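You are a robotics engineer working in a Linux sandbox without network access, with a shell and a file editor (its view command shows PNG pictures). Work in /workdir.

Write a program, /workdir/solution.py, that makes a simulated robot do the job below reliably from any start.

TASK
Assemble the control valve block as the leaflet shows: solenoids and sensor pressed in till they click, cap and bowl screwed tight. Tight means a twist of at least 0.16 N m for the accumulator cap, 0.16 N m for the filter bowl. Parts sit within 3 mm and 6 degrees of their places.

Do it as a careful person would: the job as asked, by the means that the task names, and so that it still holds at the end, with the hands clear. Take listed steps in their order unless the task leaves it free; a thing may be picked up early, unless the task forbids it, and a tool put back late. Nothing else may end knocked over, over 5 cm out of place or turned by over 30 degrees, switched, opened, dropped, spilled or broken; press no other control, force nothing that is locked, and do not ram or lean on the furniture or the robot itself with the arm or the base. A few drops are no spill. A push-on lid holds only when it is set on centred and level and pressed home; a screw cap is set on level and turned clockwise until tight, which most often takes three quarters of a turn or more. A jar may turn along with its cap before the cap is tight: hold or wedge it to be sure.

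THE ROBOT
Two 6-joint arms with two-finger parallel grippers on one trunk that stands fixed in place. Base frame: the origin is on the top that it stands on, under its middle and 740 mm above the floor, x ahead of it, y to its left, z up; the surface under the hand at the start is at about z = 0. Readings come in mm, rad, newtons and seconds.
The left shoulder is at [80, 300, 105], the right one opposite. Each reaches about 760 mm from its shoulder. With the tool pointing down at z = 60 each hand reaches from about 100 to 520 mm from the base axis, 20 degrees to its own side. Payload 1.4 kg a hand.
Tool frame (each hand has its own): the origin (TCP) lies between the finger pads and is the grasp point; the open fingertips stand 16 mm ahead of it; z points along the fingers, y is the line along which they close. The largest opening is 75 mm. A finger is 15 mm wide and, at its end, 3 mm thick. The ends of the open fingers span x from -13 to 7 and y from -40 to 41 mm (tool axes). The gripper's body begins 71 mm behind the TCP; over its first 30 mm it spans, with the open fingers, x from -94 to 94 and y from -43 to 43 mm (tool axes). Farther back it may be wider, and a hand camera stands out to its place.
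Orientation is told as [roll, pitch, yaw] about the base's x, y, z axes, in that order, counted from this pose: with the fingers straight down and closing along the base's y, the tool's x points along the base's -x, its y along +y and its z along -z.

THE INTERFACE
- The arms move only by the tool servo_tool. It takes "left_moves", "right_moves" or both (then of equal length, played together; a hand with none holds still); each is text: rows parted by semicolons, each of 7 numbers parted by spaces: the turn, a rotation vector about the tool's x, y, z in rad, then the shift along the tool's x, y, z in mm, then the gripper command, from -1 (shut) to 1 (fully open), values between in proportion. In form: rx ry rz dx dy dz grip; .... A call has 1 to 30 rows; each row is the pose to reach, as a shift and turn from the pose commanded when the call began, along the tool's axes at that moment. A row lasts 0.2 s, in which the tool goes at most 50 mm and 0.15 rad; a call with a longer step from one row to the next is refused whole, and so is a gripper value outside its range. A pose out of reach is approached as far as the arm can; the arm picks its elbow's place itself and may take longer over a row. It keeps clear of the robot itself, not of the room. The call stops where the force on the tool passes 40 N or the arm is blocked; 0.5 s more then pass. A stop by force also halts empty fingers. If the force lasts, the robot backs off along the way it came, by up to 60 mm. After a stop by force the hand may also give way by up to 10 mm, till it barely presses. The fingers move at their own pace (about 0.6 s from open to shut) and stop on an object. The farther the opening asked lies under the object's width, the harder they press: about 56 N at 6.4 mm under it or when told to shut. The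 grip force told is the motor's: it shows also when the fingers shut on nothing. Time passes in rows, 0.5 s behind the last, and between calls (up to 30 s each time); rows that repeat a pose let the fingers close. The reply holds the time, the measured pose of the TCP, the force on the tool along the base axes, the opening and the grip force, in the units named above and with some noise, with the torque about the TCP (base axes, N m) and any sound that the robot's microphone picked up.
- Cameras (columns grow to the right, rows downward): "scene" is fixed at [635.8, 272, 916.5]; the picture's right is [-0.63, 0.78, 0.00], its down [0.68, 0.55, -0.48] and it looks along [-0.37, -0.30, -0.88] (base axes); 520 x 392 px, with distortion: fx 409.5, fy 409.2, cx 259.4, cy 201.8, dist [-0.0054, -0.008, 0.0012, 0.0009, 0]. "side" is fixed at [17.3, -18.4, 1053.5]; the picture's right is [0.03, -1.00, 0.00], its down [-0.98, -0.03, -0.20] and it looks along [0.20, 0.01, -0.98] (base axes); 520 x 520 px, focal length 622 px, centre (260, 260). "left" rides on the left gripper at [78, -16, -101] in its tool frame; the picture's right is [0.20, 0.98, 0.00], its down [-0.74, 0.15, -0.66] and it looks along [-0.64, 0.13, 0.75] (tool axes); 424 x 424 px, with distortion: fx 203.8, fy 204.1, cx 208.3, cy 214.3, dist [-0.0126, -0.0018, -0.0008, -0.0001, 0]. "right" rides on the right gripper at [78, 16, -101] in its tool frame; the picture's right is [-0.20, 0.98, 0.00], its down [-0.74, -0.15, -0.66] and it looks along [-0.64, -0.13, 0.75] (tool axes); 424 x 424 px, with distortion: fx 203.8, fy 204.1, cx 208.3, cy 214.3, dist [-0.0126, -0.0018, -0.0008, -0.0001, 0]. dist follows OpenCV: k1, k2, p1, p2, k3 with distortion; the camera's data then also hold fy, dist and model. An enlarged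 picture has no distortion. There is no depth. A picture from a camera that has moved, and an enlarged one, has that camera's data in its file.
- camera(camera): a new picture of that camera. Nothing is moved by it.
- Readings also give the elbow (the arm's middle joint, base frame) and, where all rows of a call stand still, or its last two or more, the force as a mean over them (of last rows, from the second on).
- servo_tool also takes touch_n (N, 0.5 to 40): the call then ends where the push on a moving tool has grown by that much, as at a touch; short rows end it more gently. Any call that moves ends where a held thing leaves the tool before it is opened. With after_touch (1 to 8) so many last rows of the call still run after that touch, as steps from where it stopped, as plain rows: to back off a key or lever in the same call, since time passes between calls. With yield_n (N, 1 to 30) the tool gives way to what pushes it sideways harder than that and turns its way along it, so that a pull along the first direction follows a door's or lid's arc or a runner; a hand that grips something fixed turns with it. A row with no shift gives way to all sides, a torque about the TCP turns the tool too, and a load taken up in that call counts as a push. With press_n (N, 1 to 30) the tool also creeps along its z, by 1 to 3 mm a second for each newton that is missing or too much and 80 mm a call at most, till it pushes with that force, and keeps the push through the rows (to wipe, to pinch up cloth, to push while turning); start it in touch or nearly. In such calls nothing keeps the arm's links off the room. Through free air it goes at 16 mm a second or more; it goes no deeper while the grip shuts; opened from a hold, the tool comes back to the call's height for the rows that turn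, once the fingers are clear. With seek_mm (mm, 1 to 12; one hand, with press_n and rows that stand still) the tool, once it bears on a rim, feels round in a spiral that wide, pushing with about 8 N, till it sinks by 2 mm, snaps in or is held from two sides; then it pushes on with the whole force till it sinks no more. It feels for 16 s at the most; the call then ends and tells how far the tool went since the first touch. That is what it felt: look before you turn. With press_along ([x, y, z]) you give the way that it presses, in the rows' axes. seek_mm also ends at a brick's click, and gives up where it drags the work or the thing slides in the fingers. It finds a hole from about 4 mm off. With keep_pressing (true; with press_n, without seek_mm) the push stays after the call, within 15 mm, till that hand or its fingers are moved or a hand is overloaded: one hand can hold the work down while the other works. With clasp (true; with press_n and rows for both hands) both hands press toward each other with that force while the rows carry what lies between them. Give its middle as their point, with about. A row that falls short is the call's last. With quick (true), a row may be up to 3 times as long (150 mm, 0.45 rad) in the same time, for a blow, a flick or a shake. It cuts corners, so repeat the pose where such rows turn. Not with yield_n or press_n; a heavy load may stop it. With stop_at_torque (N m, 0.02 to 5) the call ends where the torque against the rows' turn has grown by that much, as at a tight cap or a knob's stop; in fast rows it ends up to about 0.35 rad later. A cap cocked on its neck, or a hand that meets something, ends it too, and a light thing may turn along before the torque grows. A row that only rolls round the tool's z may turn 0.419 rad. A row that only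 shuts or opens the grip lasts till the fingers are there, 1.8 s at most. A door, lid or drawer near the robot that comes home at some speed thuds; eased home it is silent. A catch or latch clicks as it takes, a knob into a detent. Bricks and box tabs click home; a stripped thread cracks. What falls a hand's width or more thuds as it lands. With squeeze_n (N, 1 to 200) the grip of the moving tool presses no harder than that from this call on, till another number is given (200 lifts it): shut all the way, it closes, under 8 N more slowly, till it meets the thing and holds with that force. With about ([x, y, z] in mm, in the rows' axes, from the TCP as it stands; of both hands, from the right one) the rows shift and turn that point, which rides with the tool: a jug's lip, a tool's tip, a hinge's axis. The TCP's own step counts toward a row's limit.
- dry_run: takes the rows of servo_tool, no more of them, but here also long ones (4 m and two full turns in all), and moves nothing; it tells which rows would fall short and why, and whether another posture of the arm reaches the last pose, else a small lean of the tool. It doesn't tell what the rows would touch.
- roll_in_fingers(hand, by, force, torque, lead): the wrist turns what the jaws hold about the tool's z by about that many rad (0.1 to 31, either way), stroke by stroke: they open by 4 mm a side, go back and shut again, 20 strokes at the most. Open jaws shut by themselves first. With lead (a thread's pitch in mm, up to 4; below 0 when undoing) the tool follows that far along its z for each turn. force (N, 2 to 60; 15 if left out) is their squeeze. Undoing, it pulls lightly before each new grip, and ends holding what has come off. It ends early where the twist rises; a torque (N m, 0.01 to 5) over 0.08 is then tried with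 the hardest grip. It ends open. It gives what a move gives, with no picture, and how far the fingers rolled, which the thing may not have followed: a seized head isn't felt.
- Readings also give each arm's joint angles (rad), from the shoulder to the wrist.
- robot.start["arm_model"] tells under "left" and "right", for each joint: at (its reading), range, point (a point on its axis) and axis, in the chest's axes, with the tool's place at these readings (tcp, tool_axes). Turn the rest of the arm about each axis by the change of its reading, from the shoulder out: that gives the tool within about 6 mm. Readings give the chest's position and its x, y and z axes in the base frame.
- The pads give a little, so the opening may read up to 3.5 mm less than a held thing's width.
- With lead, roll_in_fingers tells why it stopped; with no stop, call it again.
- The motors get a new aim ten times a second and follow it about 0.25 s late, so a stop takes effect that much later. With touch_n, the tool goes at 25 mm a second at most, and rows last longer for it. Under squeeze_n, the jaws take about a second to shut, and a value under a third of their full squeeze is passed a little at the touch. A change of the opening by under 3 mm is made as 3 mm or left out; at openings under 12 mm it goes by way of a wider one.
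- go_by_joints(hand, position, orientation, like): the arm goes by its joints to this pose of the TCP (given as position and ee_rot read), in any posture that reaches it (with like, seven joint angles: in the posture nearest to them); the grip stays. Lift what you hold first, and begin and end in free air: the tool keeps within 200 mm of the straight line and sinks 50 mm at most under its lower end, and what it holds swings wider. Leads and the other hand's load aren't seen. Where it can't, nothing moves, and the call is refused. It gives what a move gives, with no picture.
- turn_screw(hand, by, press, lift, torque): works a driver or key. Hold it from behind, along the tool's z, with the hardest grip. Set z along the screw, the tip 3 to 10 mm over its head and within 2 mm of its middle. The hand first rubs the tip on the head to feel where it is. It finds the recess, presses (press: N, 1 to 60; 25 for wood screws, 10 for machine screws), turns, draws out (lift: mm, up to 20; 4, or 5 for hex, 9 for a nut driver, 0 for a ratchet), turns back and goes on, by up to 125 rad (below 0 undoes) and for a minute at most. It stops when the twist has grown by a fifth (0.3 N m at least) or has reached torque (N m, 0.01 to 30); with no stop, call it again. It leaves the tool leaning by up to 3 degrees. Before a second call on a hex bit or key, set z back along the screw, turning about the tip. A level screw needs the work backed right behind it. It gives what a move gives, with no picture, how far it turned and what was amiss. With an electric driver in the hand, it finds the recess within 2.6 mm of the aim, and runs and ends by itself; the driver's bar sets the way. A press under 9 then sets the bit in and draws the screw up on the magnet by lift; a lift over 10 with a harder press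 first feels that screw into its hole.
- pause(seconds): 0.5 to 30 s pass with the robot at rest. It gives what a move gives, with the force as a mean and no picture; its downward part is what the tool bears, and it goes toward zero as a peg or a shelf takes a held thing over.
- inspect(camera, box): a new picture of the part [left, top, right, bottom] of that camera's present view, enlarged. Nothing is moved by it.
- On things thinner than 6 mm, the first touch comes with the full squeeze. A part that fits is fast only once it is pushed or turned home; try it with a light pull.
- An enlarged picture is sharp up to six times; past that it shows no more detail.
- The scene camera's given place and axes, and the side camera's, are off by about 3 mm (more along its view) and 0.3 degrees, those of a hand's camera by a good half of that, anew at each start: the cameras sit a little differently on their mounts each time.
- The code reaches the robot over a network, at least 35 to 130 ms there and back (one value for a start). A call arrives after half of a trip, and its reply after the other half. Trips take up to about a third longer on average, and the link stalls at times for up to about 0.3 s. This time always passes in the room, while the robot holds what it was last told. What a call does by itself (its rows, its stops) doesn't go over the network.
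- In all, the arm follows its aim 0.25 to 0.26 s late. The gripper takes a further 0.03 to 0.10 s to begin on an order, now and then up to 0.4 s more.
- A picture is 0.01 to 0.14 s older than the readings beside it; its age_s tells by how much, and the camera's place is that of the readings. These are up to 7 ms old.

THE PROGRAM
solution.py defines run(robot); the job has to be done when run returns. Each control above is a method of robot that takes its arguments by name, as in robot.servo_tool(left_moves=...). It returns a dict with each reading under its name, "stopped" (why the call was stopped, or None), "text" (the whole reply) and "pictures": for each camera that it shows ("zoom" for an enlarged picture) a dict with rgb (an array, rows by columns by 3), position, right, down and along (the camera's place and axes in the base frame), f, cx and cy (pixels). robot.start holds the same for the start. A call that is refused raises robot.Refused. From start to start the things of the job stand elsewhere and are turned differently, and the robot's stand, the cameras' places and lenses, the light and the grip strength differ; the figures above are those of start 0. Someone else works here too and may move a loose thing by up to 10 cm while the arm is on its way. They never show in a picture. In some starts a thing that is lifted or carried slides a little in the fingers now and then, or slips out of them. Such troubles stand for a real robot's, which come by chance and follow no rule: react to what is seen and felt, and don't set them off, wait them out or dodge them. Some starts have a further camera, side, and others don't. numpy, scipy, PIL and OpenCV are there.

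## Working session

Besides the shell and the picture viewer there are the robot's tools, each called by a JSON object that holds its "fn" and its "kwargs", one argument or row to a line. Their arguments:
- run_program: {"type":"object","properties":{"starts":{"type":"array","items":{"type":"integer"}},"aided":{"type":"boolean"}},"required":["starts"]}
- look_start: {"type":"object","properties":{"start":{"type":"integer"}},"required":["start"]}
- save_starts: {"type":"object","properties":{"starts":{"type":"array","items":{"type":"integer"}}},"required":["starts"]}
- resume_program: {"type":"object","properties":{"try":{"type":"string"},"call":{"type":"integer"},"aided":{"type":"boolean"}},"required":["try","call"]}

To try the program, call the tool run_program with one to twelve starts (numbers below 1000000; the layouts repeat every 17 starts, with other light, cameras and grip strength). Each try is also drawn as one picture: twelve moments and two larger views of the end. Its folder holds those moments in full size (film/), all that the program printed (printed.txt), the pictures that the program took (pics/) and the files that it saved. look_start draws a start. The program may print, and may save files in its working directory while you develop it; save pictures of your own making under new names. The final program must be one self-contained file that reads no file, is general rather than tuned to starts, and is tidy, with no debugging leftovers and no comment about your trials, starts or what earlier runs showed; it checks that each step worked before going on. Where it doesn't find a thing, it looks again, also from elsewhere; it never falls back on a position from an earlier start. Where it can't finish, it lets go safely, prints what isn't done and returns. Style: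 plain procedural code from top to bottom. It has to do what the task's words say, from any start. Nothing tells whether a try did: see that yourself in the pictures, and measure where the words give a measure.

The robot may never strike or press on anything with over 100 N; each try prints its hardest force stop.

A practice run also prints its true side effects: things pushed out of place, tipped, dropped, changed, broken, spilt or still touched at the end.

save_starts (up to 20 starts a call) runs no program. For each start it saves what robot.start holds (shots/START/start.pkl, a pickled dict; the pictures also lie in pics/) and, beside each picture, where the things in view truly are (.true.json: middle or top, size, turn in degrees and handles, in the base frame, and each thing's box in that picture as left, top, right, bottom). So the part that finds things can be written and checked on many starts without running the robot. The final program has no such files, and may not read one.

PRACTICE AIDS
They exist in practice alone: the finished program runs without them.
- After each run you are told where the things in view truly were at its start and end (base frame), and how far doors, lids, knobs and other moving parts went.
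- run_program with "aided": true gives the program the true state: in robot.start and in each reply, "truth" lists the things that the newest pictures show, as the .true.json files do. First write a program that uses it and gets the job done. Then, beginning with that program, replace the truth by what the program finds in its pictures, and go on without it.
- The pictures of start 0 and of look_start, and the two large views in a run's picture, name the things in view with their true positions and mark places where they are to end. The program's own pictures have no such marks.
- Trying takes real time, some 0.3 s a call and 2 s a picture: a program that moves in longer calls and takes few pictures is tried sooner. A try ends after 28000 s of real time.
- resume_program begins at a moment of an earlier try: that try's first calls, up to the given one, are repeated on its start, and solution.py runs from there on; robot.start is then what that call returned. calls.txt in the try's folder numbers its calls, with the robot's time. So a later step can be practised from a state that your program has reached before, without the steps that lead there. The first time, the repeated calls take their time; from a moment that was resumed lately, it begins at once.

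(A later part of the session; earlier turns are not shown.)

```bash
cd /workdir; cat src/f_work.py; cat dev/shim.py
```

```text
# ---------------------------------------------------------------- taking a part

def check_hold(hand, view):
    """Measure how the part lies in the fingers; it may have slid or swung."""
    arm, here = S.arms[hand], hand_pose(hand)
    outline, T = part_outline(arm.held.kind), here @ arm.hold
    spread = spread_of(1.5, 0.02)
    starts = [raised(T, -slid) for slid in (0, 3, 6, 9, -3)]
    fit = best_fit(view, view.free, outline, starts, spread)
    if fit.share < 0.7:
        starts = [turned_about(shifted(each, aside * here[:3, 0]), carry(here, TIP / 2), angle * here[:3, 1])
                  for each in starts for aside in (0, 3, -3) for angle in (0, 0.1, -0.1, 0.2, -0.2, 0.3, -0.3)]
        other = best_fit(view, view.free, outline, starts, spread)
        fit = other if other.share > fit.share + 0.08 else fit
    note('hold', 'change', difference(fit.pose, T)[:3] @ here[:3, :3], difference(fit.pose, T)[3:] @ here[:3, :3] * 57, 'share %.2f' % fit.share, fit.matched, 'w', arm.width)
    if fit.share > 0.5:
        arm.hold = inverse(here) @ fit.pose


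def take(hand, part, pick):
    """Take a part at this pose, corrected by what the camera shows on the way down, and lift it."""
    arm, kind, planned = S.arms[hand], part.kind, part.pose
    above, width = top_of(part) - carry(pick, TIP)[2], width_in(kind, by_ends(inverse(pick) @ planned))

    def in_view(T):
        return share_in_view(hand, hand_pose(hand), part_hull(kind, T), part) > 0.7

    def grasp():
        T = turned_about(pick, planned[:3, 3], swing(planned[:3, 2], part.pose[:3, 2]))
        return shifted(T, part.pose[:3, 3] - planned[:3, 3])

    go_to(hand, over_pick(hand, part, pick), width + OPENING)
    if in_view(part.pose):
        place_at(part, examine(hand, part, 6)[1])
    if part.pose is None:
        raise Trouble('the %s is not where it was' % kind)
    if reach_margin(hand, grasp()) < -0.03 or hand_gap(hand, grasp(), arm.width, posts(skip=part)) < -1:
        raise Trouble('the %s needs another grasp' % kind)
    settle(hand, raised(grasp(), above + 8), 1.5)
    move(hand, raised(grasp(), 3))
    T = examine(hand, part, 3)[1] if in_view(part.pose) else None
    part.pose = part.pose if T is None else T
    settle(hand, raised(grasp(), 1), 0.8)
    set_grip(hand, 0)
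    note('width', arm.width)
    if not -4.5 < arm.width - width < 1.5:
        set_grip(hand, width + OPENING)
        raise Trouble('the fingers missed the %s' % kind)
    arm.held, arm.hold, part.pose = part, inverse(hand_pose(hand)) @ part.pose, None
    rise(hand, 40)
    if in_view(hand_pose(hand) @ arm.hold):
        check_hold(hand, close_up(hand, kind, hand_pose(hand) @ arm.hold))


def lower(hand, start, depth):
    """Lower the tool from a pose by so much, or till it is held up. Gives how far it has come."""
    aim, aside = max(0.0, start[2, 3] - hand_pose(hand)[2, 3]), np.zeros(3)
    while True:
        way = hand_pose(hand)[:3, 3] - start[:3, 3]
        note('   lower', way, 'lag %.1f' % (aim + way[2]), S.arms[hand].force)
        if -way[2] > depth - 1 or aim + way[2] > 6:
            return -way[2]
        aim += np.clip(depth + way[2], 2, 4)
        aside = np.clip(aside - 0.3 * way * [1, 1, 0], -1.5, 1.5)
        move(hand, shifted(start, aside - aim * UP), 3)


def let_go(hand, T, opening=8.0):
    """Ease off, open the fingers and draw them up off the part, which is then at T."""
    arm = S.arms[hand]
    move(hand, hand_pose(hand))
    part, arm.held = arm.held, None
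    place_at(part, T)
    set_grip(hand, width_in(part.kind, by_ends(arm.hold)) + opening)
    rise(hand, top_of(part) + 18 - carry(hand_pose(hand), TIP)[2])


def set_down(hand, quarters=0, *first):
    """Set the held part on the table, so many quarter turns from upright if that can be done."""
    arm, part = S.arms[hand], S.arms[hand].held

    def choose(first):
        arm.held = None
        found = next(chain(*[landings(hand, part, arm.hold, turns, first) for turns in (quarters, 0, 1, 2)]), None)
        arm.held = part
        if found is None:
            raise Trouble('there is no place for the %s' % part.kind)
        return found

    way, landing = choose(first)
    S.tried_spots.append(way[0])
    travel(hand, raised(landing, 30))
    check_hold(hand, close_up(hand, part.kind, hand_pose(hand) @ arm.hold))
    same, landing = choose([way])
    if same[0] is not way[0]:
        travel(hand, raised(landing, 30))
    settle(hand, raised(landing, 12), 1.5)
    lower(hand, raised(landing, 12), 22)
    note('set down', (hand_pose(hand) @ arm.hold)[:3, 3], (hand_pose(hand) @ arm.hold)[:3, 2])
    let_go(hand, at_rest(part.kind, hand_pose(hand) @ arm.hold), OPENING)


# ---------------------------------------------------------------- putting it in

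def seat_of(kind, place):
    """A part's place on the block, with heights over the block's face.

    Those of its foot: at the first rim, safely inside, when let go, and home. sunk is how much of it is hidden then.
    """
    first, inside, free, home, sunk = {
        'piston': (10, 5, -5, -12, 23), 'cap': (22, 9, 2, 0, 0), 'cartridge': (10, 5, 1, 0, 11),
        'bowl': (45, 9, 2, 0, 0), 'sensor': (0, -3, -7, -12, 12), 'solenoid': (16, -1.5, -4, -6, 6),
    }.get(kind, (0, -22, -33, -40, 38))
    return SimpleNamespace(kind=kind, place=np.array([*place, 0.0]), first=first, inside=inside, free=free, home=home,
                           sunk=sunk, part=None)


def seated(seat, level):
    return block_pose() @ pose(seat.place + level * UP)


def posts_round(seat):
    """What stands in the way round a seat."""
    cylinders = posts(skip=seat.part)
    return cylinders[np.linalg.norm(cylinders[:, :2] - seated(seat, 0)[:2, 3], axis=1) > 3]


def pose_for(hand, block, foot):
    """The tool pose, yawed as it is now, that stands the held part upright with its foot at a point of the block."""
    here = hand_pose(hand)
    T = here @ S.arms[hand].hold
    here = turned_about(here, T[:3, 3], swing(T[:3, 2], block[:3, 2]))
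    return shifted(here, carry(block, foot) - T[:3, 3])


def regard(hand, seat):
    """Look at the held part and its seat together. Gives the block's pose as seen from here."""
    arm = S.arms[hand]
    kind, T = arm.held.kind, hand_pose(hand) @ arm.hold
    whole = snap(hand)
    mouth = carry(block_pose(), seat.place + seat.first * UP)
    close = snap(hand, (carry(T, 0.8 * HEIGHT[kind] * UP) + mouth) / 2, HEIGHT[kind] + 45)
    block = sight_block(whole, [close], [SimpleNamespace(kind=kind, pose=T)])
    check_hold(hand, close)
    note('regard', None if block is None else difference(block, block_pose()) * [1, 1, 1, 57, 57, 57])
    return block_pose() if block is None else block


def feel_round(hand):
    """Circle the tool a little while what it holds bears on a rim."""
    aim, angles = S.arms[hand].aim, np.arange(1, 27) * np.pi / 4
    spiral = [shifted(aim, min(1.5 + a / 6, 4) * about_z(a)[:, 0]) for a in angles]
    send(hand, spiral + [aim, aim], pushing=True)


def insert(hand, seat):
    """Bring the held part into its seat. Gives the height of its foot."""
    arm = S.arms[hand]
    part, arm.held = arm.held, None
    lean = np.arctan2(-arm.hold[0, 2], -arm.hold[2, 2])
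    T = best_place(hand, part, seat, carry(inverse(arm.hold), TIP)[2], lean)[1]
    arm.held = part
    if T is None:
        raise Trouble('the %s cannot be put in as it is held' % part.kind)
    travel(hand, raised(T, seat.first - seat.home + 20))
    block, top = regard(hand, seat), seat.first + 4
    for aside in [np.zeros(3)] * 2 + list(circle((0, 0, 0), 1.5, 4)[0]):
        settle(hand, pose_for(hand, block, seat.place + (top + 1) * UP), 1.0)
        block = regard(hand, seat)
        start = pose_for(hand, block, seat.place + aside + top * UP)
        settle(hand, start)
        level = top - lower(hand, start, top - seat.free)
        if level >= seat.inside:
            note('level %.1f' % level, 'FEEL')
            feel_round(hand)
            level = top - lower(hand, start, top - seat.free)
        note('level %.1f' % level, 'STALL' if level >= seat.inside else '')
        if level < seat.inside:
            return level
        move(hand, start)
    raise Trouble('the %s does not go in' % part.kind)


def seated_level(hand, seat):
    """How high the foot of a part stands in its seat; None if it is not seen upright there."""
    whole, close = snap(hand), close_up(hand, seat.kind, seated(seat, seat.home + 4))
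    block = sight_block(whole, [close])
    block = block_pose() if block is None else block
    starts = [block @ pose(seat.place + z * UP) for z in np.arange(seat.home, max(seat.inside, seat.home + 11), 2.5)]
    fit = best_fit(close, clear_mask(close, seat.part), part_outline(seat.kind, seat.sunk), starts,
                   spread_of([1, 1, 2], [0.02, 0.02, 1e-4]))
    T = inverse(block) @ fit.pose
    note('seat', seat.kind, T[:3, 3] - seat.place - seat.home * UP, T[:2, 2] * 57, 'share %.2f' % fit.share, fit.matched)
    if fit.share < 0.45 or tilt_of(T) > 0.08 or np.hypot(*(T[:3, 3] - seat.place)[:2]) > 2.5:
        return None
    seat.part.pose, seat.part.fitted = seated(seat, T[2, 3]), True
    return T[2, 3]


def checked_level(hand, seat):
    level = seated_level(hand, seat)
    if level is None:
        raise Trouble('the %s does not sit in its place' % seat.kind)
    return level


def look_again(seat):
    """After a trouble: the level of the part if it is in its seat after all, or else None."""
    part, points = seat.part, part_hull(seat.kind, seated(seat, seat.home))
    if np.linalg.norm((part.last - points.mean(0))[:2]) > 40:
        return None
    look = best_look(points[points[:, 2] > BLOCK_TOP + NECK_TOP], part)
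    if look is None:
        raise Trouble('the place of the %s cannot be seen' % seat.kind)
    go_to(*look)
    level = seated_level(look[0], seat)
    if level is None:
        part.pose, part.fitted = None, False
    return level


def press_top(seat, level, force):
    """Press on a part in its seat with the shut fingers. Gives the hand."""
    tip = carry(seated(seat, level), HEIGHT[seat.kind] * UP)
    ways = [(*best_yaw(hand, tip, lean, 0, (-8, 20), posts_round(seat)), hand) for hand in HANDS for lean in (0.1, 0.3)]
    _, T, hand = max(ways, key=lambda way: way[0] - np.linalg.norm(tip - arm_base(way[2])) / 50)
    if T is None:
        raise Trouble('there is no room to press the %s' % seat.kind)
    go_to(hand, raised(T, 20))
    sight_block(snap(hand))
    T = shifted(T, carry(seated(seat, level), HEIGHT[seat.kind] * UP) - tip)
    settle(hand, raised(T, 6), 0.8)
    lower(hand, raised(T, 6), 6 + level - seat.home)
    push_down(hand, force)
    rise(hand, 35)
    return hand


# ---------------------------------------------------------------- screwing

PITCH = 1.5
TIGHT = 0.45        # N m; well over what is asked, since the joints' friction shows in the reading


def plan_strokes(seat, tip):
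    """The hand, its lean and the yaws from which and to which it can turn a part about the upright."""
    cylinders, best = posts_round(seat), (0, None)
    for lean in (0.0, 0.15, 0.3):
        for hand in sorted(HANDS, key=lambda h: np.linalg.norm(tip - arm_base(h))):
            first = None
            for yaw in np.arange(1.6, -1.61, -0.1):
                good = merit_of(hand, stance(hand, tip, yaw, lean), WIDTH[seat.kind] + 12, (0, 8), cylinders) > 6
                first = None if not good else yaw if first is None else first
                if good and first - yaw > best[0] + 0.3 * (best[1] is not None and best[1][:2] != (hand, lean)):
                    best = (first - yaw, (hand, lean, first, yaw))
    if best[0] < 0.6:
        raise Trouble('there is no room to turn the %s' % seat.kind)
    return best[1]


def stroke(hand, tip, lean, first, last):
    """Turn what the fingers hold clockwise, bearing lightly on it. Gives the twist at the end."""
    arm, yaw = S.arms[hand], first
    while yaw > last and arm.torque[2] < TIGHT:
        yaw -= 0.3 if arm.torque[2] < 0.11 else 0.04
        yaw = max(yaw, last)
        T = stance(hand, tip - (2.5 + PITCH * (first - yaw) / (2 * np.pi)) * UP, yaw, lean)
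        reply = follow(hand, [T], 10)
        note('   turn %.2f' % yaw, difference(T, hand_pose(hand))[[0, 1, 2, 5]] * [1, 1, 1, 1000], arm.torque[2], arm.force, arm.width)
        if reply['stopped']:
            raise Trouble('the turn was stopped')
    twist = arm.torque[2]
    move(hand, hand_pose(hand))
    return twist


def screw_tight(seat, level):
    """Screw a cap or bowl down, stroke by stroke, till it is both tight and home."""
    height, width = GRASPS[seat.kind][0] + 1, WIDTH[seat.kind]
    hand, lean, first, last = plan_strokes(seat, carry(seated(seat, 0), height * UP))
    note('screw', hand, lean, first, last)
    over = raised(stance(hand, carry(seated(seat, level), height * UP), first, lean), HEIGHT[seat.kind] - height)
    go_to(hand, within_reach(hand, raised(over, 18)), width + 12)
    settle(hand, within_reach(hand, raised(over, 6)), 1.5)
    for _ in range(int(36 / (first - last)) + 1):
        tip = carry(seated(seat, level), height * UP)
        follow(hand, arc(hand, hand_pose(hand), stance(hand, tip, first, lean)), 14)
        settle(hand, stance(hand, tip, first, lean), 1.0)
        set_grip(hand, 0)
        twist = stroke(hand, tip, lean, first, last) if abs(S.arms[hand].width - width) < 4 else 0.0
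        set_grip(hand, width + 12)
        level = checked_level(hand, seat)
        if twist >= TIGHT and level < seat.home + 3:
            rise(hand, HEIGHT[seat.kind] - height + 18)
            return
    raise Trouble('the %s does not get tight' % seat.kind)


# ---------------------------------------------------------------- the job

STEPS = [('piston', ACCUMULATOR), ('cap', ACCUMULATOR), ('cartridge', FILTER), ('bowl', FILTER),
         ('sensor', SENSOR_PORT), *BORES.items(), *[('solenoid', place) for place in BORES.values()]]
SCREWED, PRESSED = ('cap', 'bowl'), ('sensor', 'solenoid')
LIGHT, FIRM, HARD = 10.0, 23.0, 31.0        # N


def fetch(seat):
    """Get a part for this seat into a hand that can put it in, by way of the table if need be. Gives the hand."""
    part = min([part for part in S.parts if part.kind == seat.kind and not part.fitted],
               key=lambda part: (part.pose is not None, np.linalg.norm(part.last - seated(seat, 0)[:3, 3])))
    seat.part = part
    for _ in range(4):
        locate(part)
        hand, pick, *landing = plan_fetch(part, seat)
        note('=====', seat.kind, hand, joint_angles(hand, pick), landing)
        take(hand, part, pick)
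        if not landing:
            return hand
        set_down(hand, *landing)
    raise Trouble('the %s does not stay upright' % seat.kind)


def is_home(seat, level):
    return level <= seat.home + 2.5 and (S.clicked or seat.kind not in PRESSED)


def fit_part(seat):
    """Do what is still missing at a seat, and check it."""
    level = None if seat.part is None else look_again(seat)
    if level is None:
        hand = fetch(seat)
        S.clicked = False
        level = insert(hand, seat)
        if seat.kind in PRESSED:
            push_down(hand, FIRM)
        let_go(hand, seated(seat, level if seat.kind in SCREWED else seat.home))
        level = checked_level(hand, seat)
    if seat.kind in SCREWED:
        screw_tight(seat, level)
    elif not is_home(seat, level):
        hand = press_top(seat, level, HARD if seat.kind in PRESSED else LIGHT)
        if not is_home(seat, checked_level(hand, seat)):
            raise Trouble('the %s does not go home' % seat.kind)


def get_clear():
    """After a step has failed: ease off, draw the hand up, and set down what it holds."""
    hand = S.working
    arm = S.arms[hand]
    ease_off(hand)
    if arm.held is None and arm.grip < arm.width - 5:
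        set_grip(hand, min(arm.width + 12, 75))
    lowest = carry(hand_pose(hand), TIP)[2] - (0 if arm.held is None else 45)
    rise(hand, np.clip(125 - lowest, 5, 90))
    if arm.held is not None:
        set_down(hand)


def put_down_here():
    """The last resort for what the hand still holds: lower it till it rests on something, and let go."""
    hand = S.working
    arm, here = S.arms[hand], hand_pose(hand)
    if arm.held is not None:
        lower(hand, here, part_hull(arm.held.kind, here @ arm.hold)[:, 2].min() + 5)
        let_go(hand, hand_pose(hand) @ arm.hold, OPENING)


def worked(action, *arguments):
    checkpoint()
    try:
        action(*arguments)
        return True
    except Exception as trouble:
        print('Trouble:', trouble)
        note('TROUBLE', trouble, '' if isinstance(trouble, Trouble) else _tb.format_exc())
        return False


def attempt(action, *arguments, tries):
    """Try an action so many times, getting clear after each trouble. Gives whether it worked."""
    for _ in range(tries):
        if worked(action, *arguments):
            return True
        if not any(worked(remedy) for remedy in [get_clear] * 3 + [put_down_here] * 2):
            break
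    return False


def run(robot):
    begin(robot)
    seats = [seat_of(kind, place) for kind, place in STEPS]
    if attempt(survey, tries=2):
        note('block', S.estimate[:3], len(S.holders))
        while seats and attempt(fit_part, seats[0], tries=8):
            seats.pop(0)
    attempt(park, S.working, tries=2)
    print('Not done: ' + ', '.join(seat.kind for seat in seats) if seats else 'All parts are fitted.')

# ---------------- dev recorder (not part of the final program) ----------------
import pickle as _pk, time as _tm, traceback as _tb
_LOG = open('notes.txt', 'w')
np.set_printoptions(precision=2, suppress=True, linewidth=250)
def note(*a): print(S.robot.n, *a, file=_LOG, flush=True)
def checkpoint():
    d = {k: v for k, v in vars(S).items() if k != 'robot'}
    _pk.dump(d, open('state_%d.pkl' % S.robot.n, 'wb'))
class _Rec:
    def __init__(s, robot):
        s._r = robot; s.start = robot.start; s.Refused = robot.Refused; s.log = []; s.n = 0
        s._add('start', {}, robot.start, 0)
    def _add(s, name, kw, r, dt):
        d = {k: v for k, v in r.items() if k != 'pictures'}
        d['cams'] = {c: {k: v for k, v in p.items() if k != 'rgb'} for c, p in dict(r.get('pictures') or {}).items()} if name in ('start', 'camera', 'inspect') else {}
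        s.log.append((s.n, name, kw, d, dt))
    def __getattr__(s, name):
        f = getattr(s._r, name)
        def g(**kw):
            t = _tm.time(); s.n += 1
            r = f(**kw)
            s._add(name, kw, r, _tm.time() - t)
            return r
        return g
_run = run
def run(robot):
    rec = _Rec(robot)
    try:
        _run(rec)
    except Exception:
        print(_tb.format_exc())
    finally:
        _pk.dump(rec.log, open('log.pkl', 'wb'))
```

```bash
cd /workdir; cat src/b_pics.py src/b_pics2.py; cat dev/final.py; cat dev/mk.sh; cat dev/res.py; cat dev/e10.py
```

```text
# ---------------------------------------------------------------- pictures

# A finger's corners in the tool frame; y counts outward from its pad.
FINGER = np.array([(7, 0, 17), (7, 3.5, 17), (-5, 0, 17), (-5, 3.5, 17), (7, 7.5, -6), (-25, 7.5, -6), (-25, 0, -6),
                   (8, 27, -52), (8, 2, -52), (-66, 2, -52), (-66, 27, -52), (8, 27, -68), (8, 2, -68)], float)
PALM = np.array([(x, y, z) for x in (-94, 8) for y in (-44, 44) for z in (-60, -140)], float)


def project(view, points):
    """Pixel positions of points in the base frame."""
    local = (points - view.pose[:3, 3]) @ view.pose[:3, :3]
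    depth = np.maximum(local[..., 2], 1.0)
    x, y = local[..., 0] / depth, local[..., 1] / depth
    k1, k2, p1, p2 = view.dist[:4]
    r2 = np.minimum(x * x + y * y, 4.0)
    scale = 1 + k1 * r2 + k2 * r2 * r2
    return np.stack([(x * scale + 2 * p1 * x * y + p2 * (r2 + 2 * x * x)) * view.focal[0] + view.centre[0],
                     (y * scale + 2 * p2 * x * y + p1 * (r2 + 2 * y * y)) * view.focal[1] + view.centre[1]], -1)


def pixels_at(image, uv):
    """The nearest pixels; beyond the picture, its border."""
    column = np.clip(np.rint(uv[..., 0]), 0, image.shape[1] - 1).astype(np.intp)
    row = np.clip(np.rint(uv[..., 1]), 0, image.shape[0] - 1).astype(np.intp)
    return image[row, column]


def cover(mask, view, points, margin):
    """Clear the mask where the hull of these points shows."""
    hull = cv2.convexHull(np.clip(np.rint(project(view, points)), -9000, 9000).astype(np.int32))
    cv2.fillConvexPoly(mask, hull, 0)
    cv2.polylines(mask, [hull], True, 0, max(1, int(2 * margin)))


def camera_pose(view, estimate):
    mount = estimate[ARM_TERMS[view.hand]][12:]
    return true_pose(view.hand, view.read, estimate) @ nudged(view.mount, mount)


def make_view(hand, picture):
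    """A hand camera's picture with its calibrated pose and the mask of what the gripper leaves free."""
    arm = S.arms[hand]
    axes = Rotation.from_matrix(np.c_[picture['right'], picture['down'], picture['along']]).as_matrix()
    view = SimpleNamespace(
        hand=hand, read=arm.read, mount=inverse(arm.read) @ pose(picture['position'], axes),
        focal=np.array([picture['f'], picture.get('fy', picture['f'])]),
        centre=np.array([picture['cx'], picture['cy']]) - 0.5, dist=picture.get('dist', np.zeros(5)),
        rgb=picture['rgb'].astype(np.float32), maps=None)
    view.free = np.zeros(view.rgb.shape[:2], np.uint8)
    view.free[3:-3, 3:-3] = 1
    view.pose = nudged(view.mount, S.estimate[ARM_TERMS[hand]][12:])
    margin = view.focal[0] / 100
    for side in (1, -1):
        finger = (FINGER + [0, arm.width / 2, 0]) * [1, side, 1]
        cover(view.free, view, finger[:7], margin)
        cover(view.free, view, finger[4:], margin)
    cover(view.free, view, np.r_[PALM, PALM * [1, 1.6, 1] - [0, 0, 8]], margin)
    view.pose = camera_pose(view, S.estimate)
    return view


def snap(hand, point=None, span=None):
    """A picture from a hand's camera: the whole one, or one enlarged to span so many mm about a point."""
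    arm = S.arms[hand]
    if point is None:
        arm.view = make_view(hand, S.robot.camera(camera=hand)['pictures'][hand])
        return arm.view
    whole = SimpleNamespace(**vars(arm.view))
    whole.read = arm.read
    whole.pose = camera_pose(whole, S.estimate)
    size = whole.free.shape[0]
    half = np.clip(span / 2 * whole.focal[0] / ((point - whole.pose[:3, 3]) @ whole.pose[:3, 2]), 36, size / 2 - 1)
    middle = np.clip(project(whole, point), half, size - half)
    box = [int(v) for v in (*(middle - half), *(middle + half))]
    return make_view(hand, S.robot.inspect(camera=hand, box=box)['pictures']['zoom'])


def find_edges(view, points, tangents, tints, reach):
    """For each outline point: its pixel, its normal, how far along that the picture's edge lies, and if it has one."""
    uv = project(view, points)
    along = unit(project(view, points + 0.1 * tangents) - uv)
    normal = np.c_[along[:, 1], -along[:, 0]]
    steps = np.arange(-np.ceil(reach) - 1.5, np.ceil(reach) + 1.6, 0.5)
    line = uv[:, None] + steps[:, None] * normal[:, None]
    colours = sum(cv2.remap(view.rgb, (line + k * along[:, None]).astype(np.float32), None, cv2.INTER_CUBIC)
                  for k in (-1, 0, 1)) / 3
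    jump = (colours[:, 3:] - colours[:, :-3]) / (colours.mean((1, 2))[:, None, None] + 40)
    steps = (steps[3:] + steps[:-3]) / 2
    strength = np.where(tints.any(1)[:, None], np.einsum('nsc,nc->ns', jump, unit(tints)), np.linalg.norm(jump, axis=2))
    peak = (strength[:, 1:-1] >= strength[:, :-2]) & (strength[:, 1:-1] > strength[:, 2:]) & (strength[:, 1:-1] > 0.06)
    merit = peak * np.sqrt(np.abs(strength[:, 1:-1])) * np.exp(-(steps[1:-1] / reach) ** 2)
    rows, best = np.arange(len(uv)), merit.argmax(1) + 1
    before, top, after = strength[rows, best - 1], strength[rows, best], strength[rows, best + 1]
    found = merit.max(1) > 0
    offset = steps[best] + 0.25 * (before - after) / np.minimum(before - 2 * top + after, -1e-6)
    return uv, normal, np.where(found, offset, 0.0), found


def fit_outline(views, outline, start, spread, reaches, prior=None):
    """Move a thing's pose until its outline lies on the pictures' edges.

    outline(T, eye) gives points, tangents and tints in the thing's own frame for a camera at eye. spread is the
    covariance of the pose about prior. Gives the pose, its information and the share of the outline that matched.
    """
    T, prior, stiffness = start, start if prior is None else prior, np.linalg.inv(spread)
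    result = SimpleNamespace(pose=T, information=np.zeros((6, 6)), share=0.0, matched=0)
    for reach in reaches:
        slopes, offsets, shown = [], [], 0
        for view, mask in views:
            points, tangents, tints = outline(T, view.pose[:3, 3])
            points, tangents = carry(T, points), tangents @ T[:3, :3].T
            seen = pixels_at(mask, project(view, points)) > 0
            if seen.any():
                points = points[seen]
                zoom = (view.focal[0] / 204) ** (1 if reach > 1.5 else 0.5)
                uv, normal, offset, found = find_edges(view, points, tangents[seen], tints[seen], reach * zoom)
                slope = np.stack([((project(view, points + 0.01 * e) - uv) * normal).sum(1) for e in np.eye(3)], 1)
                slopes.append(np.c_[slope, np.cross(points - T[:3, 3], slope)][found] * 100 / zoom)
                offsets.append(offset[found] / zoom)
                shown += seen.sum()
        if shown < 8:
            return result
        slope, offset = np.vstack(slopes), np.concatenate(offsets)
        step, miss, pull = np.zeros(6), offset, stiffness @ difference(prior, T)
        for scale in (0.6 * reach, 0.35 * reach, 0.2 * reach, 0.2 * reach):
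            weight = 1 / (1 + (miss / scale) ** 2) ** 2 / (0.5 * reach) ** 2
            information = slope.T @ (slope * weight[:, None])
            step = np.linalg.solve(information + stiffness, slope.T @ (weight * offset) + pull)
            miss = offset - slope @ step
        T = nudged(T, step)
        matched = int((np.abs(miss) < 0.45 * reach).sum())
        result = SimpleNamespace(pose=T, information=information, share=matched / shown, matched=matched)
    return result


def spread_of(shift, angle):
    return np.diag(np.r_[np.broadcast_to(shift, 3), np.broadcast_to(angle, 3)] ** 2)


@lru_cache(None)
def rims(kind):
    return np.vstack([circle((0, 0, z), r, 12)[0] for r, z, _ in PROFILES[kind] if r])


def part_hull(kind, T):
    return carry(T, rims(kind))


def clear_mask(view, skip=None, others=()):
    """What the gripper and the known parts leave free to be seen."""
    mask = view.free.copy()
    for part in [p for p in S.parts if p is not skip and p.pose is not None] + list(others):
        if (part.pose[:3, 3] - view.pose[:3, 3]) @ view.pose[:3, 2] > 40:
            cover(mask, view, part_hull(part.kind, part.pose), view.focal[0] / 100)
    return mask


# ---------------------------------------------------------------- the block

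@lru_cache(None)
def block_edges():
    plain = np.zeros(3)
    x0, x1, y0, y1 = BLOCK_FACE
    edges = []
    for colour, (x, y) in BORES.items():
        tint = np.array(RING_TINT[colour])
        edges += [(*circle((x, y, 0), 17.4, 48), tint), (*circle((x, y, 0), 14.5, 48), -tint)]
    edges += [(*circle((*SENSOR_PORT, 0), 5.1, 16), plain),
              (*circle((*ACCUMULATOR, NECK_TOP), 13.0, 24), plain), (*circle((*FILTER, NECK_TOP), 15.1, 24), plain)]
    edges += [(*segment((x, y0 + 8, 0), (x, y1 - 8, 0), 70), plain) for x in (x0, x1)]
    edges += [(*segment((x0 + 8, y, 0), (x1 - 8, y, 0), 36), plain) for y in (y0, y1)]
    return (np.vstack([e[0] for e in edges]), np.vstack([e[1] for e in edges]),
            np.vstack([np.tile(e[2], (len(e[0]), 1)) for e in edges]))


def search_rings(view, xs, ys, yaws):
    """The block pose among those given that best lays the four coloured rings on the picture, and its merit."""
    r, g, b = np.moveaxis(np.log(view.rgb + 25), 2, 0)
    hues = {'green': g - (r + b) / 2, 'red': r - (g + b) / 2, 'blue': b - (r + g) / 2, 'yellow': (r + g) / 2 - b}
    grid = np.stack(np.meshgrid(xs, ys, [BLOCK_TOP], indexing='ij'), -1).reshape(-1, 1, 3)
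    merits = np.zeros((len(yaws), len(grid)))
    for colour, centre in BORES.items():
        hue = cv2.GaussianBlur(hues[colour], (0, 0), 0.7)
        ridge = np.minimum(cv2.morphologyEx(hue, cv2.MORPH_TOPHAT, np.ones((11, 11))), 0.35) / 0.35 * view.free
        ridge = cv2.GaussianBlur(cv2.dilate(ridge, np.ones((3, 3))), (0, 0), 1.0) * view.free
        ring = circle((*centre, 0), 16, 14)[0]
        for merit, yaw in zip(merits, yaws):
            merit += pixels_at(ridge, project(view, grid + ring @ about_z(yaw).T)).mean(1) ** 2 / 4
    k, i = np.unravel_index(merits.argmax(), merits.shape)
    return pose(grid[i, 0], about_z(yaws[k])), merits[k, i]


def seen_block(view, estimate):
    """Where the block would show in a view, by another estimate than the one that the view's pose rests on."""
    return view.pose @ inverse(camera_pose(view, estimate)) @ block_pose(estimate)


def block_slopes(view, estimate):
    """How the seen block pose changes with each term of the estimate."""
    here, slopes = seen_block(view, estimate), np.zeros((6, len(estimate)))
    for i in [0, 1, 2, *range(len(estimate))[ARM_TERMS[view.hand]]]:
        slopes[:, i] = difference(seen_block(view, estimate + 1e-5 * np.eye(len(estimate))[i]), here) / 1e-5
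    return slopes


def sight_block(view, closer=(), others=()):
    """Fit the block in a view and its enlargements and learn from it. Gives its pose as that view has it, or None."""
    views = [view, *closer]
    for each in views:
        each.pose = camera_pose(view, S.estimate)
    expected, slopes = block_pose(), block_slopes(view, S.estimate)
    joints = slopes[:, ARM_TERMS[view.hand]][:, :6] * JOINT_SCATTER
    scatter = joints @ joints.T + spread_of(0.1, 0.0007)
    spread = slopes @ S.covariance @ slopes.T + scatter
    doubt, start = np.sqrt(np.trace(spread[:2, :2])), expected
    reaches = [3, 2, 1.5, 1.2, 1]
    if doubt > 3:
        near = np.arange(-1, 1.01, 1 / 14) * min(3.5 * doubt, 42)
        start, merit = search_rings(view, S.estimate[0] + near, S.estimate[1] + near,
                                    S.estimate[2] + np.arange(-0.18, 0.19, 0.03))
        if merit < 0.25:
            return None
        reaches = [6, 6, 4] + reaches
    fit = fit_outline([(each, clear_mask(each, others=others)) for each in views], lambda T, eye: block_edges(),
                      start, 2 * spread, reaches, expected)
    if fit.matched < (200 if doubt > 3 else 60) or fit.share < 0.5:
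        return None
    noise = np.linalg.inv(fit.information + 1e-3 * np.linalg.inv(spread)) + scatter
    estimate = S.estimate
    for _ in range(3 if doubt > 3 else 1):
        slopes = block_slopes(view, estimate)
        gain = S.covariance @ slopes.T @ np.linalg.inv(slopes @ S.covariance @ slopes.T + noise)
        surprise = difference(fit.pose, seen_block(view, estimate)) + slopes @ (estimate - S.estimate)
        estimate = S.estimate + gain @ surprise
    S.estimate, S.covariance = estimate, S.covariance - gain @ slopes @ S.covariance
    seen = inverse(view.pose) @ fit.pose
    for each in views:
        each.pose = camera_pose(view, S.estimate)
    return view.pose @ seen


# ---------------------------------------------------------------- the parts' looks

@lru_cache(None)
def part_shape(kind):
    """The radius at every quarter mm of height, and points and tangents on all the part's circular edges."""
    profile = PROFILES[kind]
    radii = np.zeros(int(4 * HEIGHT[kind]) + 2)
    for (r0, z0, _), (r1, z1, _) in zip(profile, profile[1:]):
        radii[int(4 * z0) + 1:int(4 * z1) + 1] = np.linspace(r0, r1, int(4 * z1) - int(4 * z0))
    circles = [circle((0, 0, z), r, int(12 + 3 * r)) for r, z, _ in profile if r]
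    return radii, np.vstack([c[0] for c in circles]), np.vstack([c[1] for c in circles])


def in_sight(kind, points, eye):
    """Which of these points, in the part's own frame, the part itself does not hide from the eye."""
    radii = part_shape(kind)[0]
    way = points[:, None] + np.r_[0.6, 1.2, np.arange(2, 46, 1.5)][:, None] * unit(eye - points)[:, None]
    level = np.clip(np.ceil(4 * way[..., 2]), 0, len(radii) - 1).astype(np.intp)
    return (np.hypot(way[..., 0], way[..., 1]) >= radii[level] - 0.05).all(1)


def part_edges(kind, eye):
    """Points and tangents on the edges that a part shows to an eye, all in its own frame."""
    pieces = [part_shape(kind)[1:]]
    away, heading = np.hypot(*eye[:2]), np.arctan2(eye[1], eye[0])
    for (r, z0, _), (r1, z1, _) in zip(PROFILES[kind], PROFILES[kind][1:]):
        if r == r1 and 0 < r < away:
            for a in heading + np.arccos(r / away) * np.array([1, -1]):
                x, y = r * np.cos(a), r * np.sin(a)
                pieces.append(segment((x, y, z0), (x, y, z1), int((z1 - z0) / 1.2) + 1))
    points, tangents = (np.vstack(v) for v in zip(*pieces))
    seen = in_sight(kind, points, eye)
    return points[seen], tangents[seen]


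def part_outline(kind, lowest=0.0):
    """A part's outline from some height up, without what the block hides."""
    def outline(T, eye):
        points, tangents = part_edges(kind, carry(inverse(T), eye))
        seen = (points[:, 2] >= lowest) & ~behind_block(carry(T, points) + UP, eye)
        return points[seen], tangents[seen], np.zeros((seen.sum(), 3))
    return outline


@lru_cache(None)
def template(kind, elevation, upright):
    """Edge points with tangents, and face points with colours, of a part seen from +x, so many degrees up."""
    sight = about_y(-np.radians(elevation))[:, 0]
    middle = HEIGHT[kind] / 2 * UP
    points, tangents = part_edges(kind, middle + 250 * sight)
    seams = [z for (_, _, below), (_, z, above) in zip(PROFILES[kind], PROFILES[kind][1:]) if below != above]
< truncated lines 295-326 >
...[..., 1] / bright, 0, 1)
        white *= tones[..., 2] > -0.35
        view.maps = SimpleNamespace(tones=tones, busy=busy, white=white, edges=field[..., 0] + 1j * field[..., 1])
    return view.maps


def table_pixels(view):
    spots = np.mgrid[60:540:8, -700:700:8, 0:1].reshape(3, -1).T.astype(float)
    uv = project(view, spots)
    good = (pixels_at(view.free, uv) > 0) & ~behind_block(spots, view.pose[:3, 3])
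    good &= np.linalg.norm(spots - view.pose[:3, 3], axis=1) < 450
    return uv[good]


def behind_block(points, eye):
    """Which points the block or its plate hides from the eye."""
    back = inverse(block_pose())
    start, way = carry(back, eye), carry(back, points) - carry(back, eye) + 1e-9
    hidden = False
    for (x0, x1, y0, y1), top in ((BLOCK_FACE, 0), (BLOCK_PLATE, PLATE_TOP - BLOCK_TOP)):
        a, b = (np.array([x0, y0, -99]) - start) / way, (np.array([x1, y1, top]) - start) / way
        enter, leave = np.minimum(a, b).max(-1), np.maximum(a, b).min(-1)
        hidden = hidden | (enter < leave) & (enter < 1) & (leave > 0)
    return hidden


def behind_parts(points, eye, skip):
    """Which points the known parts hide from the eye."""
    hidden, way = np.zeros(len(points), bool), eye - points
    length = np.hypot(way[:, 0], way[:, 1]) + 1e-6
    for x, y, radius, top in part_posts(skip):
        to = [x, y] - points[:, :2]
        along = (to * way[:, :2]).sum(1) / length
        half = np.sqrt(np.maximum(radius ** 2 + along ** 2 - (to ** 2).sum(1), 0))
        hidden |= (half > 0) & (along > 0) & (points[:, 2] + way[:, 2] * (along - half) / length < top)
    return hidden


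def part_posts(skip):
    """Upright cylinders, as x, y, radius and top, round the known parts."""
    found = []
    for part in S.parts:
        if part is not skip and part.pose is not None:
            radius, height, slope = RADIUS[part.kind], HEIGHT[part.kind], np.hypot(*part.pose[:2, 2])
            for z in (np.linspace(0, height, 5) if slope > 0.1 else [height]):
                x, y, top = carry(part.pose, z * UP)
                found.append((x, y, radius, top + slope * radius))
    return found


def uncovered(view, mask, points):
    """Which points of these laid templates show in a view."""
    eye, shown = view.pose[:3, 3], pixels_at(mask, project(view, points))
    near = behind_block(points[:, ::9] + UP, eye).any(1)
    shown[near] *= ~behind_block(points[near] + UP, eye)
    return shown


def lay_template(view, kind, middles, axis):
    """Groups of these guessed places, with the template's points and tangents laid there."""
    sight, feet = unit(view.pose[:3, 3] - middles), middles - axis * HEIGHT[kind] / 2
    sine = sight @ axis
    out = unit(sight - sine[:, None] * axis)
    frames = np.stack([out, np.cross(axis, out), 0 * out + axis], 1).astype(np.float32)
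    levels = np.clip(np.rint(np.degrees(np.arcsin(np.clip(sine, -1, 1))) / 6), -14, 14).astype(int) * 6
    for level in np.unique(levels):
        group = np.flatnonzero(levels == level)
        points, tangents, spots, colours = template(kind, level, bool(axis[2] > 0.7))
        at, frame = feet[group, None], frames[group]
        yield group, at + points @ frame, tangents @ frame, at + spots @ frame, colours


# Lightness, red against green and blue against yellow, as logarithms of the ratio to the table: means and spreads.
TONES = {
    'green': ((-1.1, -0.9, -0.1), (0.6, 0.35, 0.15)), 'red': ((-0.6, 1.15, -0.7), (0.6, 0.4, 0.3)),
    'blue': ((-0.9, -0.5, 0.95), (0.6, 0.25, 0.35)), 'yellow': ((-0.3, 0.3, -1.7), (0.5, 0.15, 0.55)),
    'dark': ((-1.35, 0.04, 0.0), (0.4, 0.08, 0.12)), 'dark end': ((-0.85, 0.07, 0.02), (0.5, 0.06, 0.08)),
    'slate': ((-1.05, -0.03, 0.09), (0.25, 0.05, 0.05)), 'slate end': ((-0.25, 0.04, 0.08), (0.45, 0.05, 0.05)),
    'steel': ((-0.55, -0.01, 0.01), (0.25, 0.05, 0.05)), 'steel end': ((0.15, 0.07, -0.02), (0.35, 0.06, 0.06)),
    'white': ((0.05, 0.08, -0.07), (0.3, 0.05, 0.08)), 'white end': ((0.43, 0.08, -0.03), (0.25, 0.06, 0.07)),
    'brass': ((-0.6, 0.2, -0.55), (0.45, 0.08, 0.25)), 'orange': ((-1.0, 0.5, -1.05), (0.3, 0.1, 0.25)),
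    'olive': ((-0.7, 0.16, -0.7), (0.25, 0.07, 0.18)),
}


def worth(view, points):
    """How much a view counts at these points: most from near by, and nothing where they are hidden."""
    eye = view.pose[:3, 3]
    shown = (pixels_at(view.free, project(view, points)) > 0) & ((points - eye) @ view.pose[:3, 2] > 50)
    return (shown & ~behind_block(points, eye)) * (200 / np.maximum(np.linalg.norm(points - eye, axis=-1), 200)) ** 3


def likeness(view, mask, kind, middles, axis):
    """How much each guessed place looks like the part in this view, and how much the view counts there."""
    maps, weight, score = feature_maps(view), worth(view, middles), np.zeros(len(middles))
    weight[weight < 0.06] = 0
    busy = np.flatnonzero((weight > 0) & (pixels_at(maps.busy, project(view, middles)) > 0.5))
    for group, points, tangents, spots, colours in lay_template(view, kind, middles[busy], axis):
        uv = project(view, points)
        along = unit(project(view, points + 0.2 * tangents) - uv) @ np.array([1, -1j])
        free = uncovered(view, mask, points)
        edges = -((pixels_at(maps.edges, uv) * along ** 2).real * free).sum(1) / (free.sum(1) + 3)
        weight[busy[group]] *= free.mean(1) ** 3
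        uv = project(view, spots)
        means, spreads = np.array([TONES.get(c, TONES[c.split()[0]]) for c in colours]).transpose(1, 0, 2)
        alike = np.exp(-(((pixels_at(maps.tones, uv) - means) / spreads) ** 2).sum(2) / 8)
        faces = (colours[:, None] == np.unique(colours)).astype(float)
        free = uncovered(view, mask, spots)
        counts = free @ faces
        shares = np.log(((alike * free) @ faces + 0.3) / (counts + 0.6))
        score[busy[group]] = np.maximum(edges, 0) * np.exp((shares * counts).sum(1) / (counts.sum(1) + 1e-9))
    return score, weight


def likeness_map(views, kind, middles, axis, skip=None):
    """The likeness over a grid of places, as a mean over the views, each allowed to be a cell off."""
    total, weights = np.zeros((2, *middles.shape[:2]))
    for view in views:
        found = likeness(view, clear_mask(view, skip), kind, middles.reshape(-1, 3), axis)
        score, weight = (v.reshape(total.shape) for v in found)
        total += weight * (score + cv2.dilate(score, np.ones((3, 3)))) / 2
        weights += weight
    return total / (weights + 0.1)


def grid_of(xs, ys, z=0.0):
    return np.stack(np.meshgrid(xs, ys, [z], indexing='ij'), -1)[:, :, 0]


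def spot_parts(views, wanted, xs, ys):
    """Upright places on the table for the wanted kinds, as (kind, pose, likeness); the least doubtful go first."""
    grid = grid_of(xs, ys)
    maps = {kind: likeness_map(views, kind, grid + HEIGHT[kind] / 2 * UP, UP) for kind in set(wanted)}
    wanted, found = list(wanted), []
    while wanted:
        near = {kind: cv2.dilate(maps[kind], np.ones((5, 5))) for kind in wanted}
        leads = {kind: maps[kind] - 0.5 * np.max([near[other] * (other != kind) for other in near], 0) for kind in near}
        kind = max(leads, key=lambda each: leads[each].max())
        best = np.unravel_index(leads[kind].argmax(), grid.shape[:2])
        found.append((kind, pose(grid[best]), maps[kind][best]))
        wanted.remove(kind)
        for other, merit in maps.items():
            merit[np.linalg.norm(grid - grid[best], axis=2) < RADIUS[kind] + RADIUS[other] + 3] = 0
    return found


def looks_like(view, kind, T, skip):
    """Whether the thing at T is of this kind, rather than of another."""
    near, axis, merits = np.arange(-6, 6.1, 1.5), T[:3, 2], {}
    for other in PROFILES:
        places = middle_of(kind, T) + grid_of(near, near, abs(axis[2]) * (HEIGHT[other] - HEIGHT[kind]) / 2)
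        merits[other] = likeness_map([view], other, places, axis, skip).max()
    note('   like', kind, '%.2f %.2f' % (merits[kind], sorted(merits.values())[-2]))
    return merits[kind] >= 0.8 * max(merits.values())


def surface_grid(xs, ys):
    """A grid laid over the table, the block's plate and its face."""
    grid = grid_of(xs, ys)
    x, y, _ = np.moveaxis(carry(inverse(block_pose()), grid), 2, 0)
    for (x0, x1, y0, y1), top in ((BLOCK_PLATE, PLATE_TOP), (BLOCK_FACE, BLOCK_TOP)):
        grid[(x0 < x) & (x < x1) & (y0 < y) & (y < y1), 2] = top
    return grid


def likely_poses(views, kind, xs, ys, tried):
    """Poses that look like a part, standing, lying or upside down, the best first; none like those already tried."""
    grid = surface_grid(xs, ys)
    odds = np.where(grid[..., 2] < BLOCK_TOP, 1.0, 0.6)
    for x, y, radius, _ in part_posts(None):
        odds[np.linalg.norm(grid[..., :2] - [x, y], axis=2) < radius + 0.6 * RADIUS[kind]] = 0
    ways = [(UP, HEIGHT[kind] / 2, 1.0), (-UP, HEIGHT[kind] / 2, 0.8)]
    ways += [(axis, RADIUS[kind], 0.9) for axis in circle((0, 0, 0), 1, 32)[0]]
    merits = np.array([share * odds * likeness_map(views, kind, grid + height * UP, axis)
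                       for axis, height, share in ways])
    while True:
        for T in tried:
            apart = np.linalg.norm(grid[..., :2] - middle_of(kind, T)[:2], axis=2)
            merits[[abs(T[:3, 2] @ axis) > 0.8 for axis, _, _ in ways]] *= apart > 15
        if merits.max() < 0.06:
            return
        way, row, column = np.unravel_index(merits.argmax(), merits.shape)
        axis, height, _ = ways[way]
        tried.append(pose(grid[row, column] + height * UP - axis * HEIGHT[kind] / 2, turn(swing(UP, axis))))
        note('   candidate', kind, 'merit %.2f' % merits.max(), middle_of(kind, tried[-1]), axis)
        yield tried[-1]


def whiteness(views, points):
    """How white the views agree that these points are."""
    total, weights = np.zeros((2, *points.shape[:-1]))
    for view in views:
        weight = worth(view, points)
        total += weight * pixels_at(feature_maps(view).white, project(view, points))
        weights += weight
    return total / (weights + 0.02)


def find_leaflet(views):
    """The pose of the middle of the leaflet's lower edge; x points away from the robot."""
    width, depth, height = LEAFLET
    across, up = np.linspace(-0.45, 0.45, 9) * width, np.linspace(0.05, 0.6, 6)
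    inside = [(6 * depth / height, y, 6) for y in across]
    inside += [(t * depth, side * (width / 2 - 6), t * height) for t in up for side in (1, -1)]
    outside = [(-8, y, 0) for y in across]
    outside += [(t * depth, side * (width / 2 + 8), t * height) for t in up for side in (1, -1)]
    signs = np.r_[np.ones(len(inside)), -np.ones(len(outside))]
    centre = np.array([S.estimate[0] + 200, S.estimate[1], 0.0])
    for steps, counts in (((10, 20, 0.07), (10, 14, 6)), ((3, 5, 0.02), (4, 5, 4))):
        x, y, yaw = np.meshgrid(*[c + s * np.arange(-n, n + 1) for c, s, n in zip(centre, steps, counts)])
        places = np.c_[x.ravel(), y.ravel(), yaw.ravel()]
        points = np.array(inside + outside) @ Rotation.from_euler('z', -places[:, 2]).as_matrix()
        white = whiteness(views, (points + places[:, None] * [1, 1, 0]).astype(np.float32))
        centre = places[(white @ signs).argmax()]
    return pose((*centre[:2], 0), about_z(centre[2]))


def find_holders(views):
    """Points on the low white holders that are bolted to the table."""
    grid = np.mgrid[40:600:6, -480:480:6, 14:15].transpose(1, 2, 3, 0)[:, :, 0] + [0, S.estimate[1], 0]
    white = (whiteness(views, grid) > 0.7).astype(np.uint8)
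    points = grid[cv2.morphologyEx(white, cv2.MORPH_OPEN, np.ones((2, 2))) > 0]
    apart = [np.linalg.norm(points[:, :2] - part.pose[:2, 3], axis=1) > RADIUS[part.kind] + 6
             for part in S.parts if part.kind not in BORES and part.pose is not None]
    return points[np.all([carry(inverse(S.leaflet), points)[:, 0] < -15] + apart, 0)]
"""writes the tidy file to the given path and lints it"""
import re,glob,sys,ast,collections
text=''.join(open(f).read() for f in sorted(glob.glob('/workdir/src/[a-y]_*.py')))
lines=[l for l in text.split('\n') if not re.match(r'\s*(note\(|if .*: note\(|checkpoint\(\))',l)]
text='\n'.join(lines); open(sys.argv[1],'w').write(text)
tree=ast.parse(text)
for i,l in enumerate(lines):
    if len(l)>120: print('long',i+1,len(l),l.strip()[:70])
    if l!=l.rstrip(): print('trailing',i+1)
loads=collections.Counter(n.id for n in ast.walk(tree) if isinstance(n,ast.Name) and isinstance(n.ctx,ast.Load))
top=set()
for n in tree.body:
    if isinstance(n,(ast.FunctionDef,ast.ClassDef)): top.add(n.name)
    elif isinstance(n,(ast.Import,ast.ImportFrom)): top|={a.asname or a.name for a in n.names}
    elif isinstance(n,ast.Assign): top|={m.id for t in n.targets for m in ast.walk(t) if isinstance(m,ast.Name)}
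print('unused top:',sorted(t for t in top if not loads[t]))
import builtins
for f in tree.body:
    if isinstance(f,ast.FunctionDef):
        st={n.id for n in ast.walk(f) if isinstance(n,ast.Name) and isinstance(n.ctx,ast.Store)}|{a.arg for n in ast.walk(f) if isinstance(n,ast.arguments) for a in n.args+([n.vararg] if n.vararg else [])}|{n.name for n in ast.walk(f) if isinstance(n,(ast.FunctionDef,ast.ExceptHandler)) and n is not f and n.name}
        ld={n.id for n in ast.walk(f) if isinstance(n,ast.Name) and isinstance(n.ctx,ast.Load)}
        if st-ld-{'_'}: print('unused local',f.name,st-ld-{'_'})
        if ld-st-top-set(dir(builtins)): print('undefined',f.name,ld-st-top-set(dir(builtins)))
        if st&top: print('shadows',f.name,st&top)
attrs_s={n.attr for n in ast.walk(tree) if isinstance(n,ast.Attribute) and isinstance(n.ctx,ast.Store)}|{k.arg for n in ast.walk(tree) if isinstance(n,ast.Call) and getattr(n.func,'id','')=='SimpleNamespace' for k in n.keywords}
attrs_l={n.attr for n in ast.walk(tree) if isinstance(n,ast.Attribute) and isinstance(n.ctx,ast.Load)}
print('unused attrs',attrs_s-attrs_l, len(lines),'lines')
#!/bin/bash
cd /workdir; cat src/[a-y]_*.py "$@" dev/shim.py > solution.py; python3 -m py_compile solution.py
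"""res.py run state_call : prints a header that restores S from that checkpoint"""
import sys,pickle,base64,zlib,numpy as np
d=pickle.load(open('/workdir/runs/%s/state_%s.pkl'%(sys.argv[1],sys.argv[2]),'rb'))
for a in d['arms'].values():
    for k in ('view','plain'):
        v=getattr(a,k,None)
        if v is not None: v.rgb=np.zeros((1,1,3),np.float32); v.maps=None
print('''
def restore(robot):
    import pickle, base64, zlib
    vars(S).clear(); vars(S).update(pickle.loads(zlib.decompress(base64.b64decode(%r))))
    S.robot = robot
    if 'left_position' in robot.start: take_readings(robot.start)
    for arm in S.arms.values():
        arm.aim = arm.read
        if arm.held is None: arm.grip = arm.width
'''%base64.b64encode(zlib.compress(pickle.dumps(d))).decode())

def run(robot):
    restore(robot)
    seats = [seat_of(*STEPS[i]) for i in (4,)]
    while seats and attempt(fit_part, seats[0], tries=3):
        seats.pop(0)
    print(len(seats))
```

```bash
cd /workdir; ls runs/029_start52 | head -60 | tr '\n' ' '; grep -n "=====\|TROUBLE\|!! [^N]\|STALL\|search\|candidate" runs/029_start52/notes.txt | tail -40; sed -n '695,716p' runs/029_start52/calls.txt | cut -c1-150
```

```text
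calls.txt film film.png log.pkl notes.txt pics printed.txt solution.py state_0.pkl state_245.pkl state_281.pkl state_441.pkl state_482.pkl state_50.pkl state_523.pkl state_562.pkl state_605.pkl state_646.pkl state_690.pkl state_699.pkl state_701.pkl state_713.pkl state_715.pkl state_763.pkl state_806.pkl state_810.pkl state_812.pkl state_815.pkl state_817.pkl state_820.pkl state_822.pkl state_825.pkl state_827.pkl state_830.pkl state_832.pkl state_835.pkl state_837.pkl state_87.pkl 17:55 ===== piston right [0.47 0.43 1.67 0.68 1.57 0.  ] []
46:93 ===== cap left [-0.19 -0.33  2.55  1.09  1.48  0.48] []
164:251 ===== cartridge right [0.67 0.88 0.92 0.97 1.57 0.  ] []
191:287 ===== bowl left [ 1.35 -0.07  2.24  0.6   1.51 -0.15] []
310:446 ===== sensor right [ 0.32 -0.62  2.58  1.17  1.2  -1.55] []
343:488 ===== green left [0.23 0.09 2.03 0.65 1.57 0.  ] []
375:528 ===== red left [ 0.18 -0.47  2.46  0.8   1.7   0.32] []
406:568 ===== blue right [ 1.1  -0.13  2.24  0.68  1.45 -0.31] []
440:611 ===== yellow left [ 0.36 -0.43  2.44  0.77  1.64  0.16] []
472:651 ===== solenoid left [1.19 0.06 2.14 0.57 1.57 0.  ] []
508:696 ===== solenoid right [ 1.31 -0.16  2.34  0.59  1.57 -0.  ] []
512:699 TROUBLE the solenoid is not where it was 
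513:710 search solenoid [126.84 -44.52  25.87] 135 4
514:710    candidate solenoid merit 0.23 [76.   29.95 14.25] [ 0.56 -0.83  0.  ]
517:713 TROUBLE the solenoid cannot be reached 
520:721 ===== solenoid right [ 0.61  0.62  1.37  0.89  1.31 -0.75] []
559:768 ===== solenoid right [ 0.21 -0.38  2.54  0.49  1.57  0.  ] []
595:810 TROUBLE the solenoid cannot be reached 
599:815 TROUBLE the solenoid cannot be reached 
603:820 TROUBLE the solenoid cannot be reached 
607:825 TROUBLE the solenoid cannot be reached 
611:830 TROUBLE the solenoid cannot be reached 
615:835 TROUBLE the solenoid cannot be reached 
695 946.6 s servo_tool
696 946.6 s dry_run
697 947.8 s servo_tool
698 947.9 s camera
699 948.0 s inspect
700 949.0 s servo_tool
701 950.6 s servo_tool
702 952.3 s servo_tool
703 952.4 s camera
704 953.8 s servo_tool
705 953.8 s camera
706 957.6 s servo_tool
707 961.2 s servo_tool
708 961.3 s camera
709 962.9 s servo_tool
710 962.9 s camera
711 970.2 s servo_tool
712 970.3 s camera
713 970.4 s inspect
714 971.7 s servo_tool
715 972.4 s servo_tool
716 976.6 s servo_tool
```

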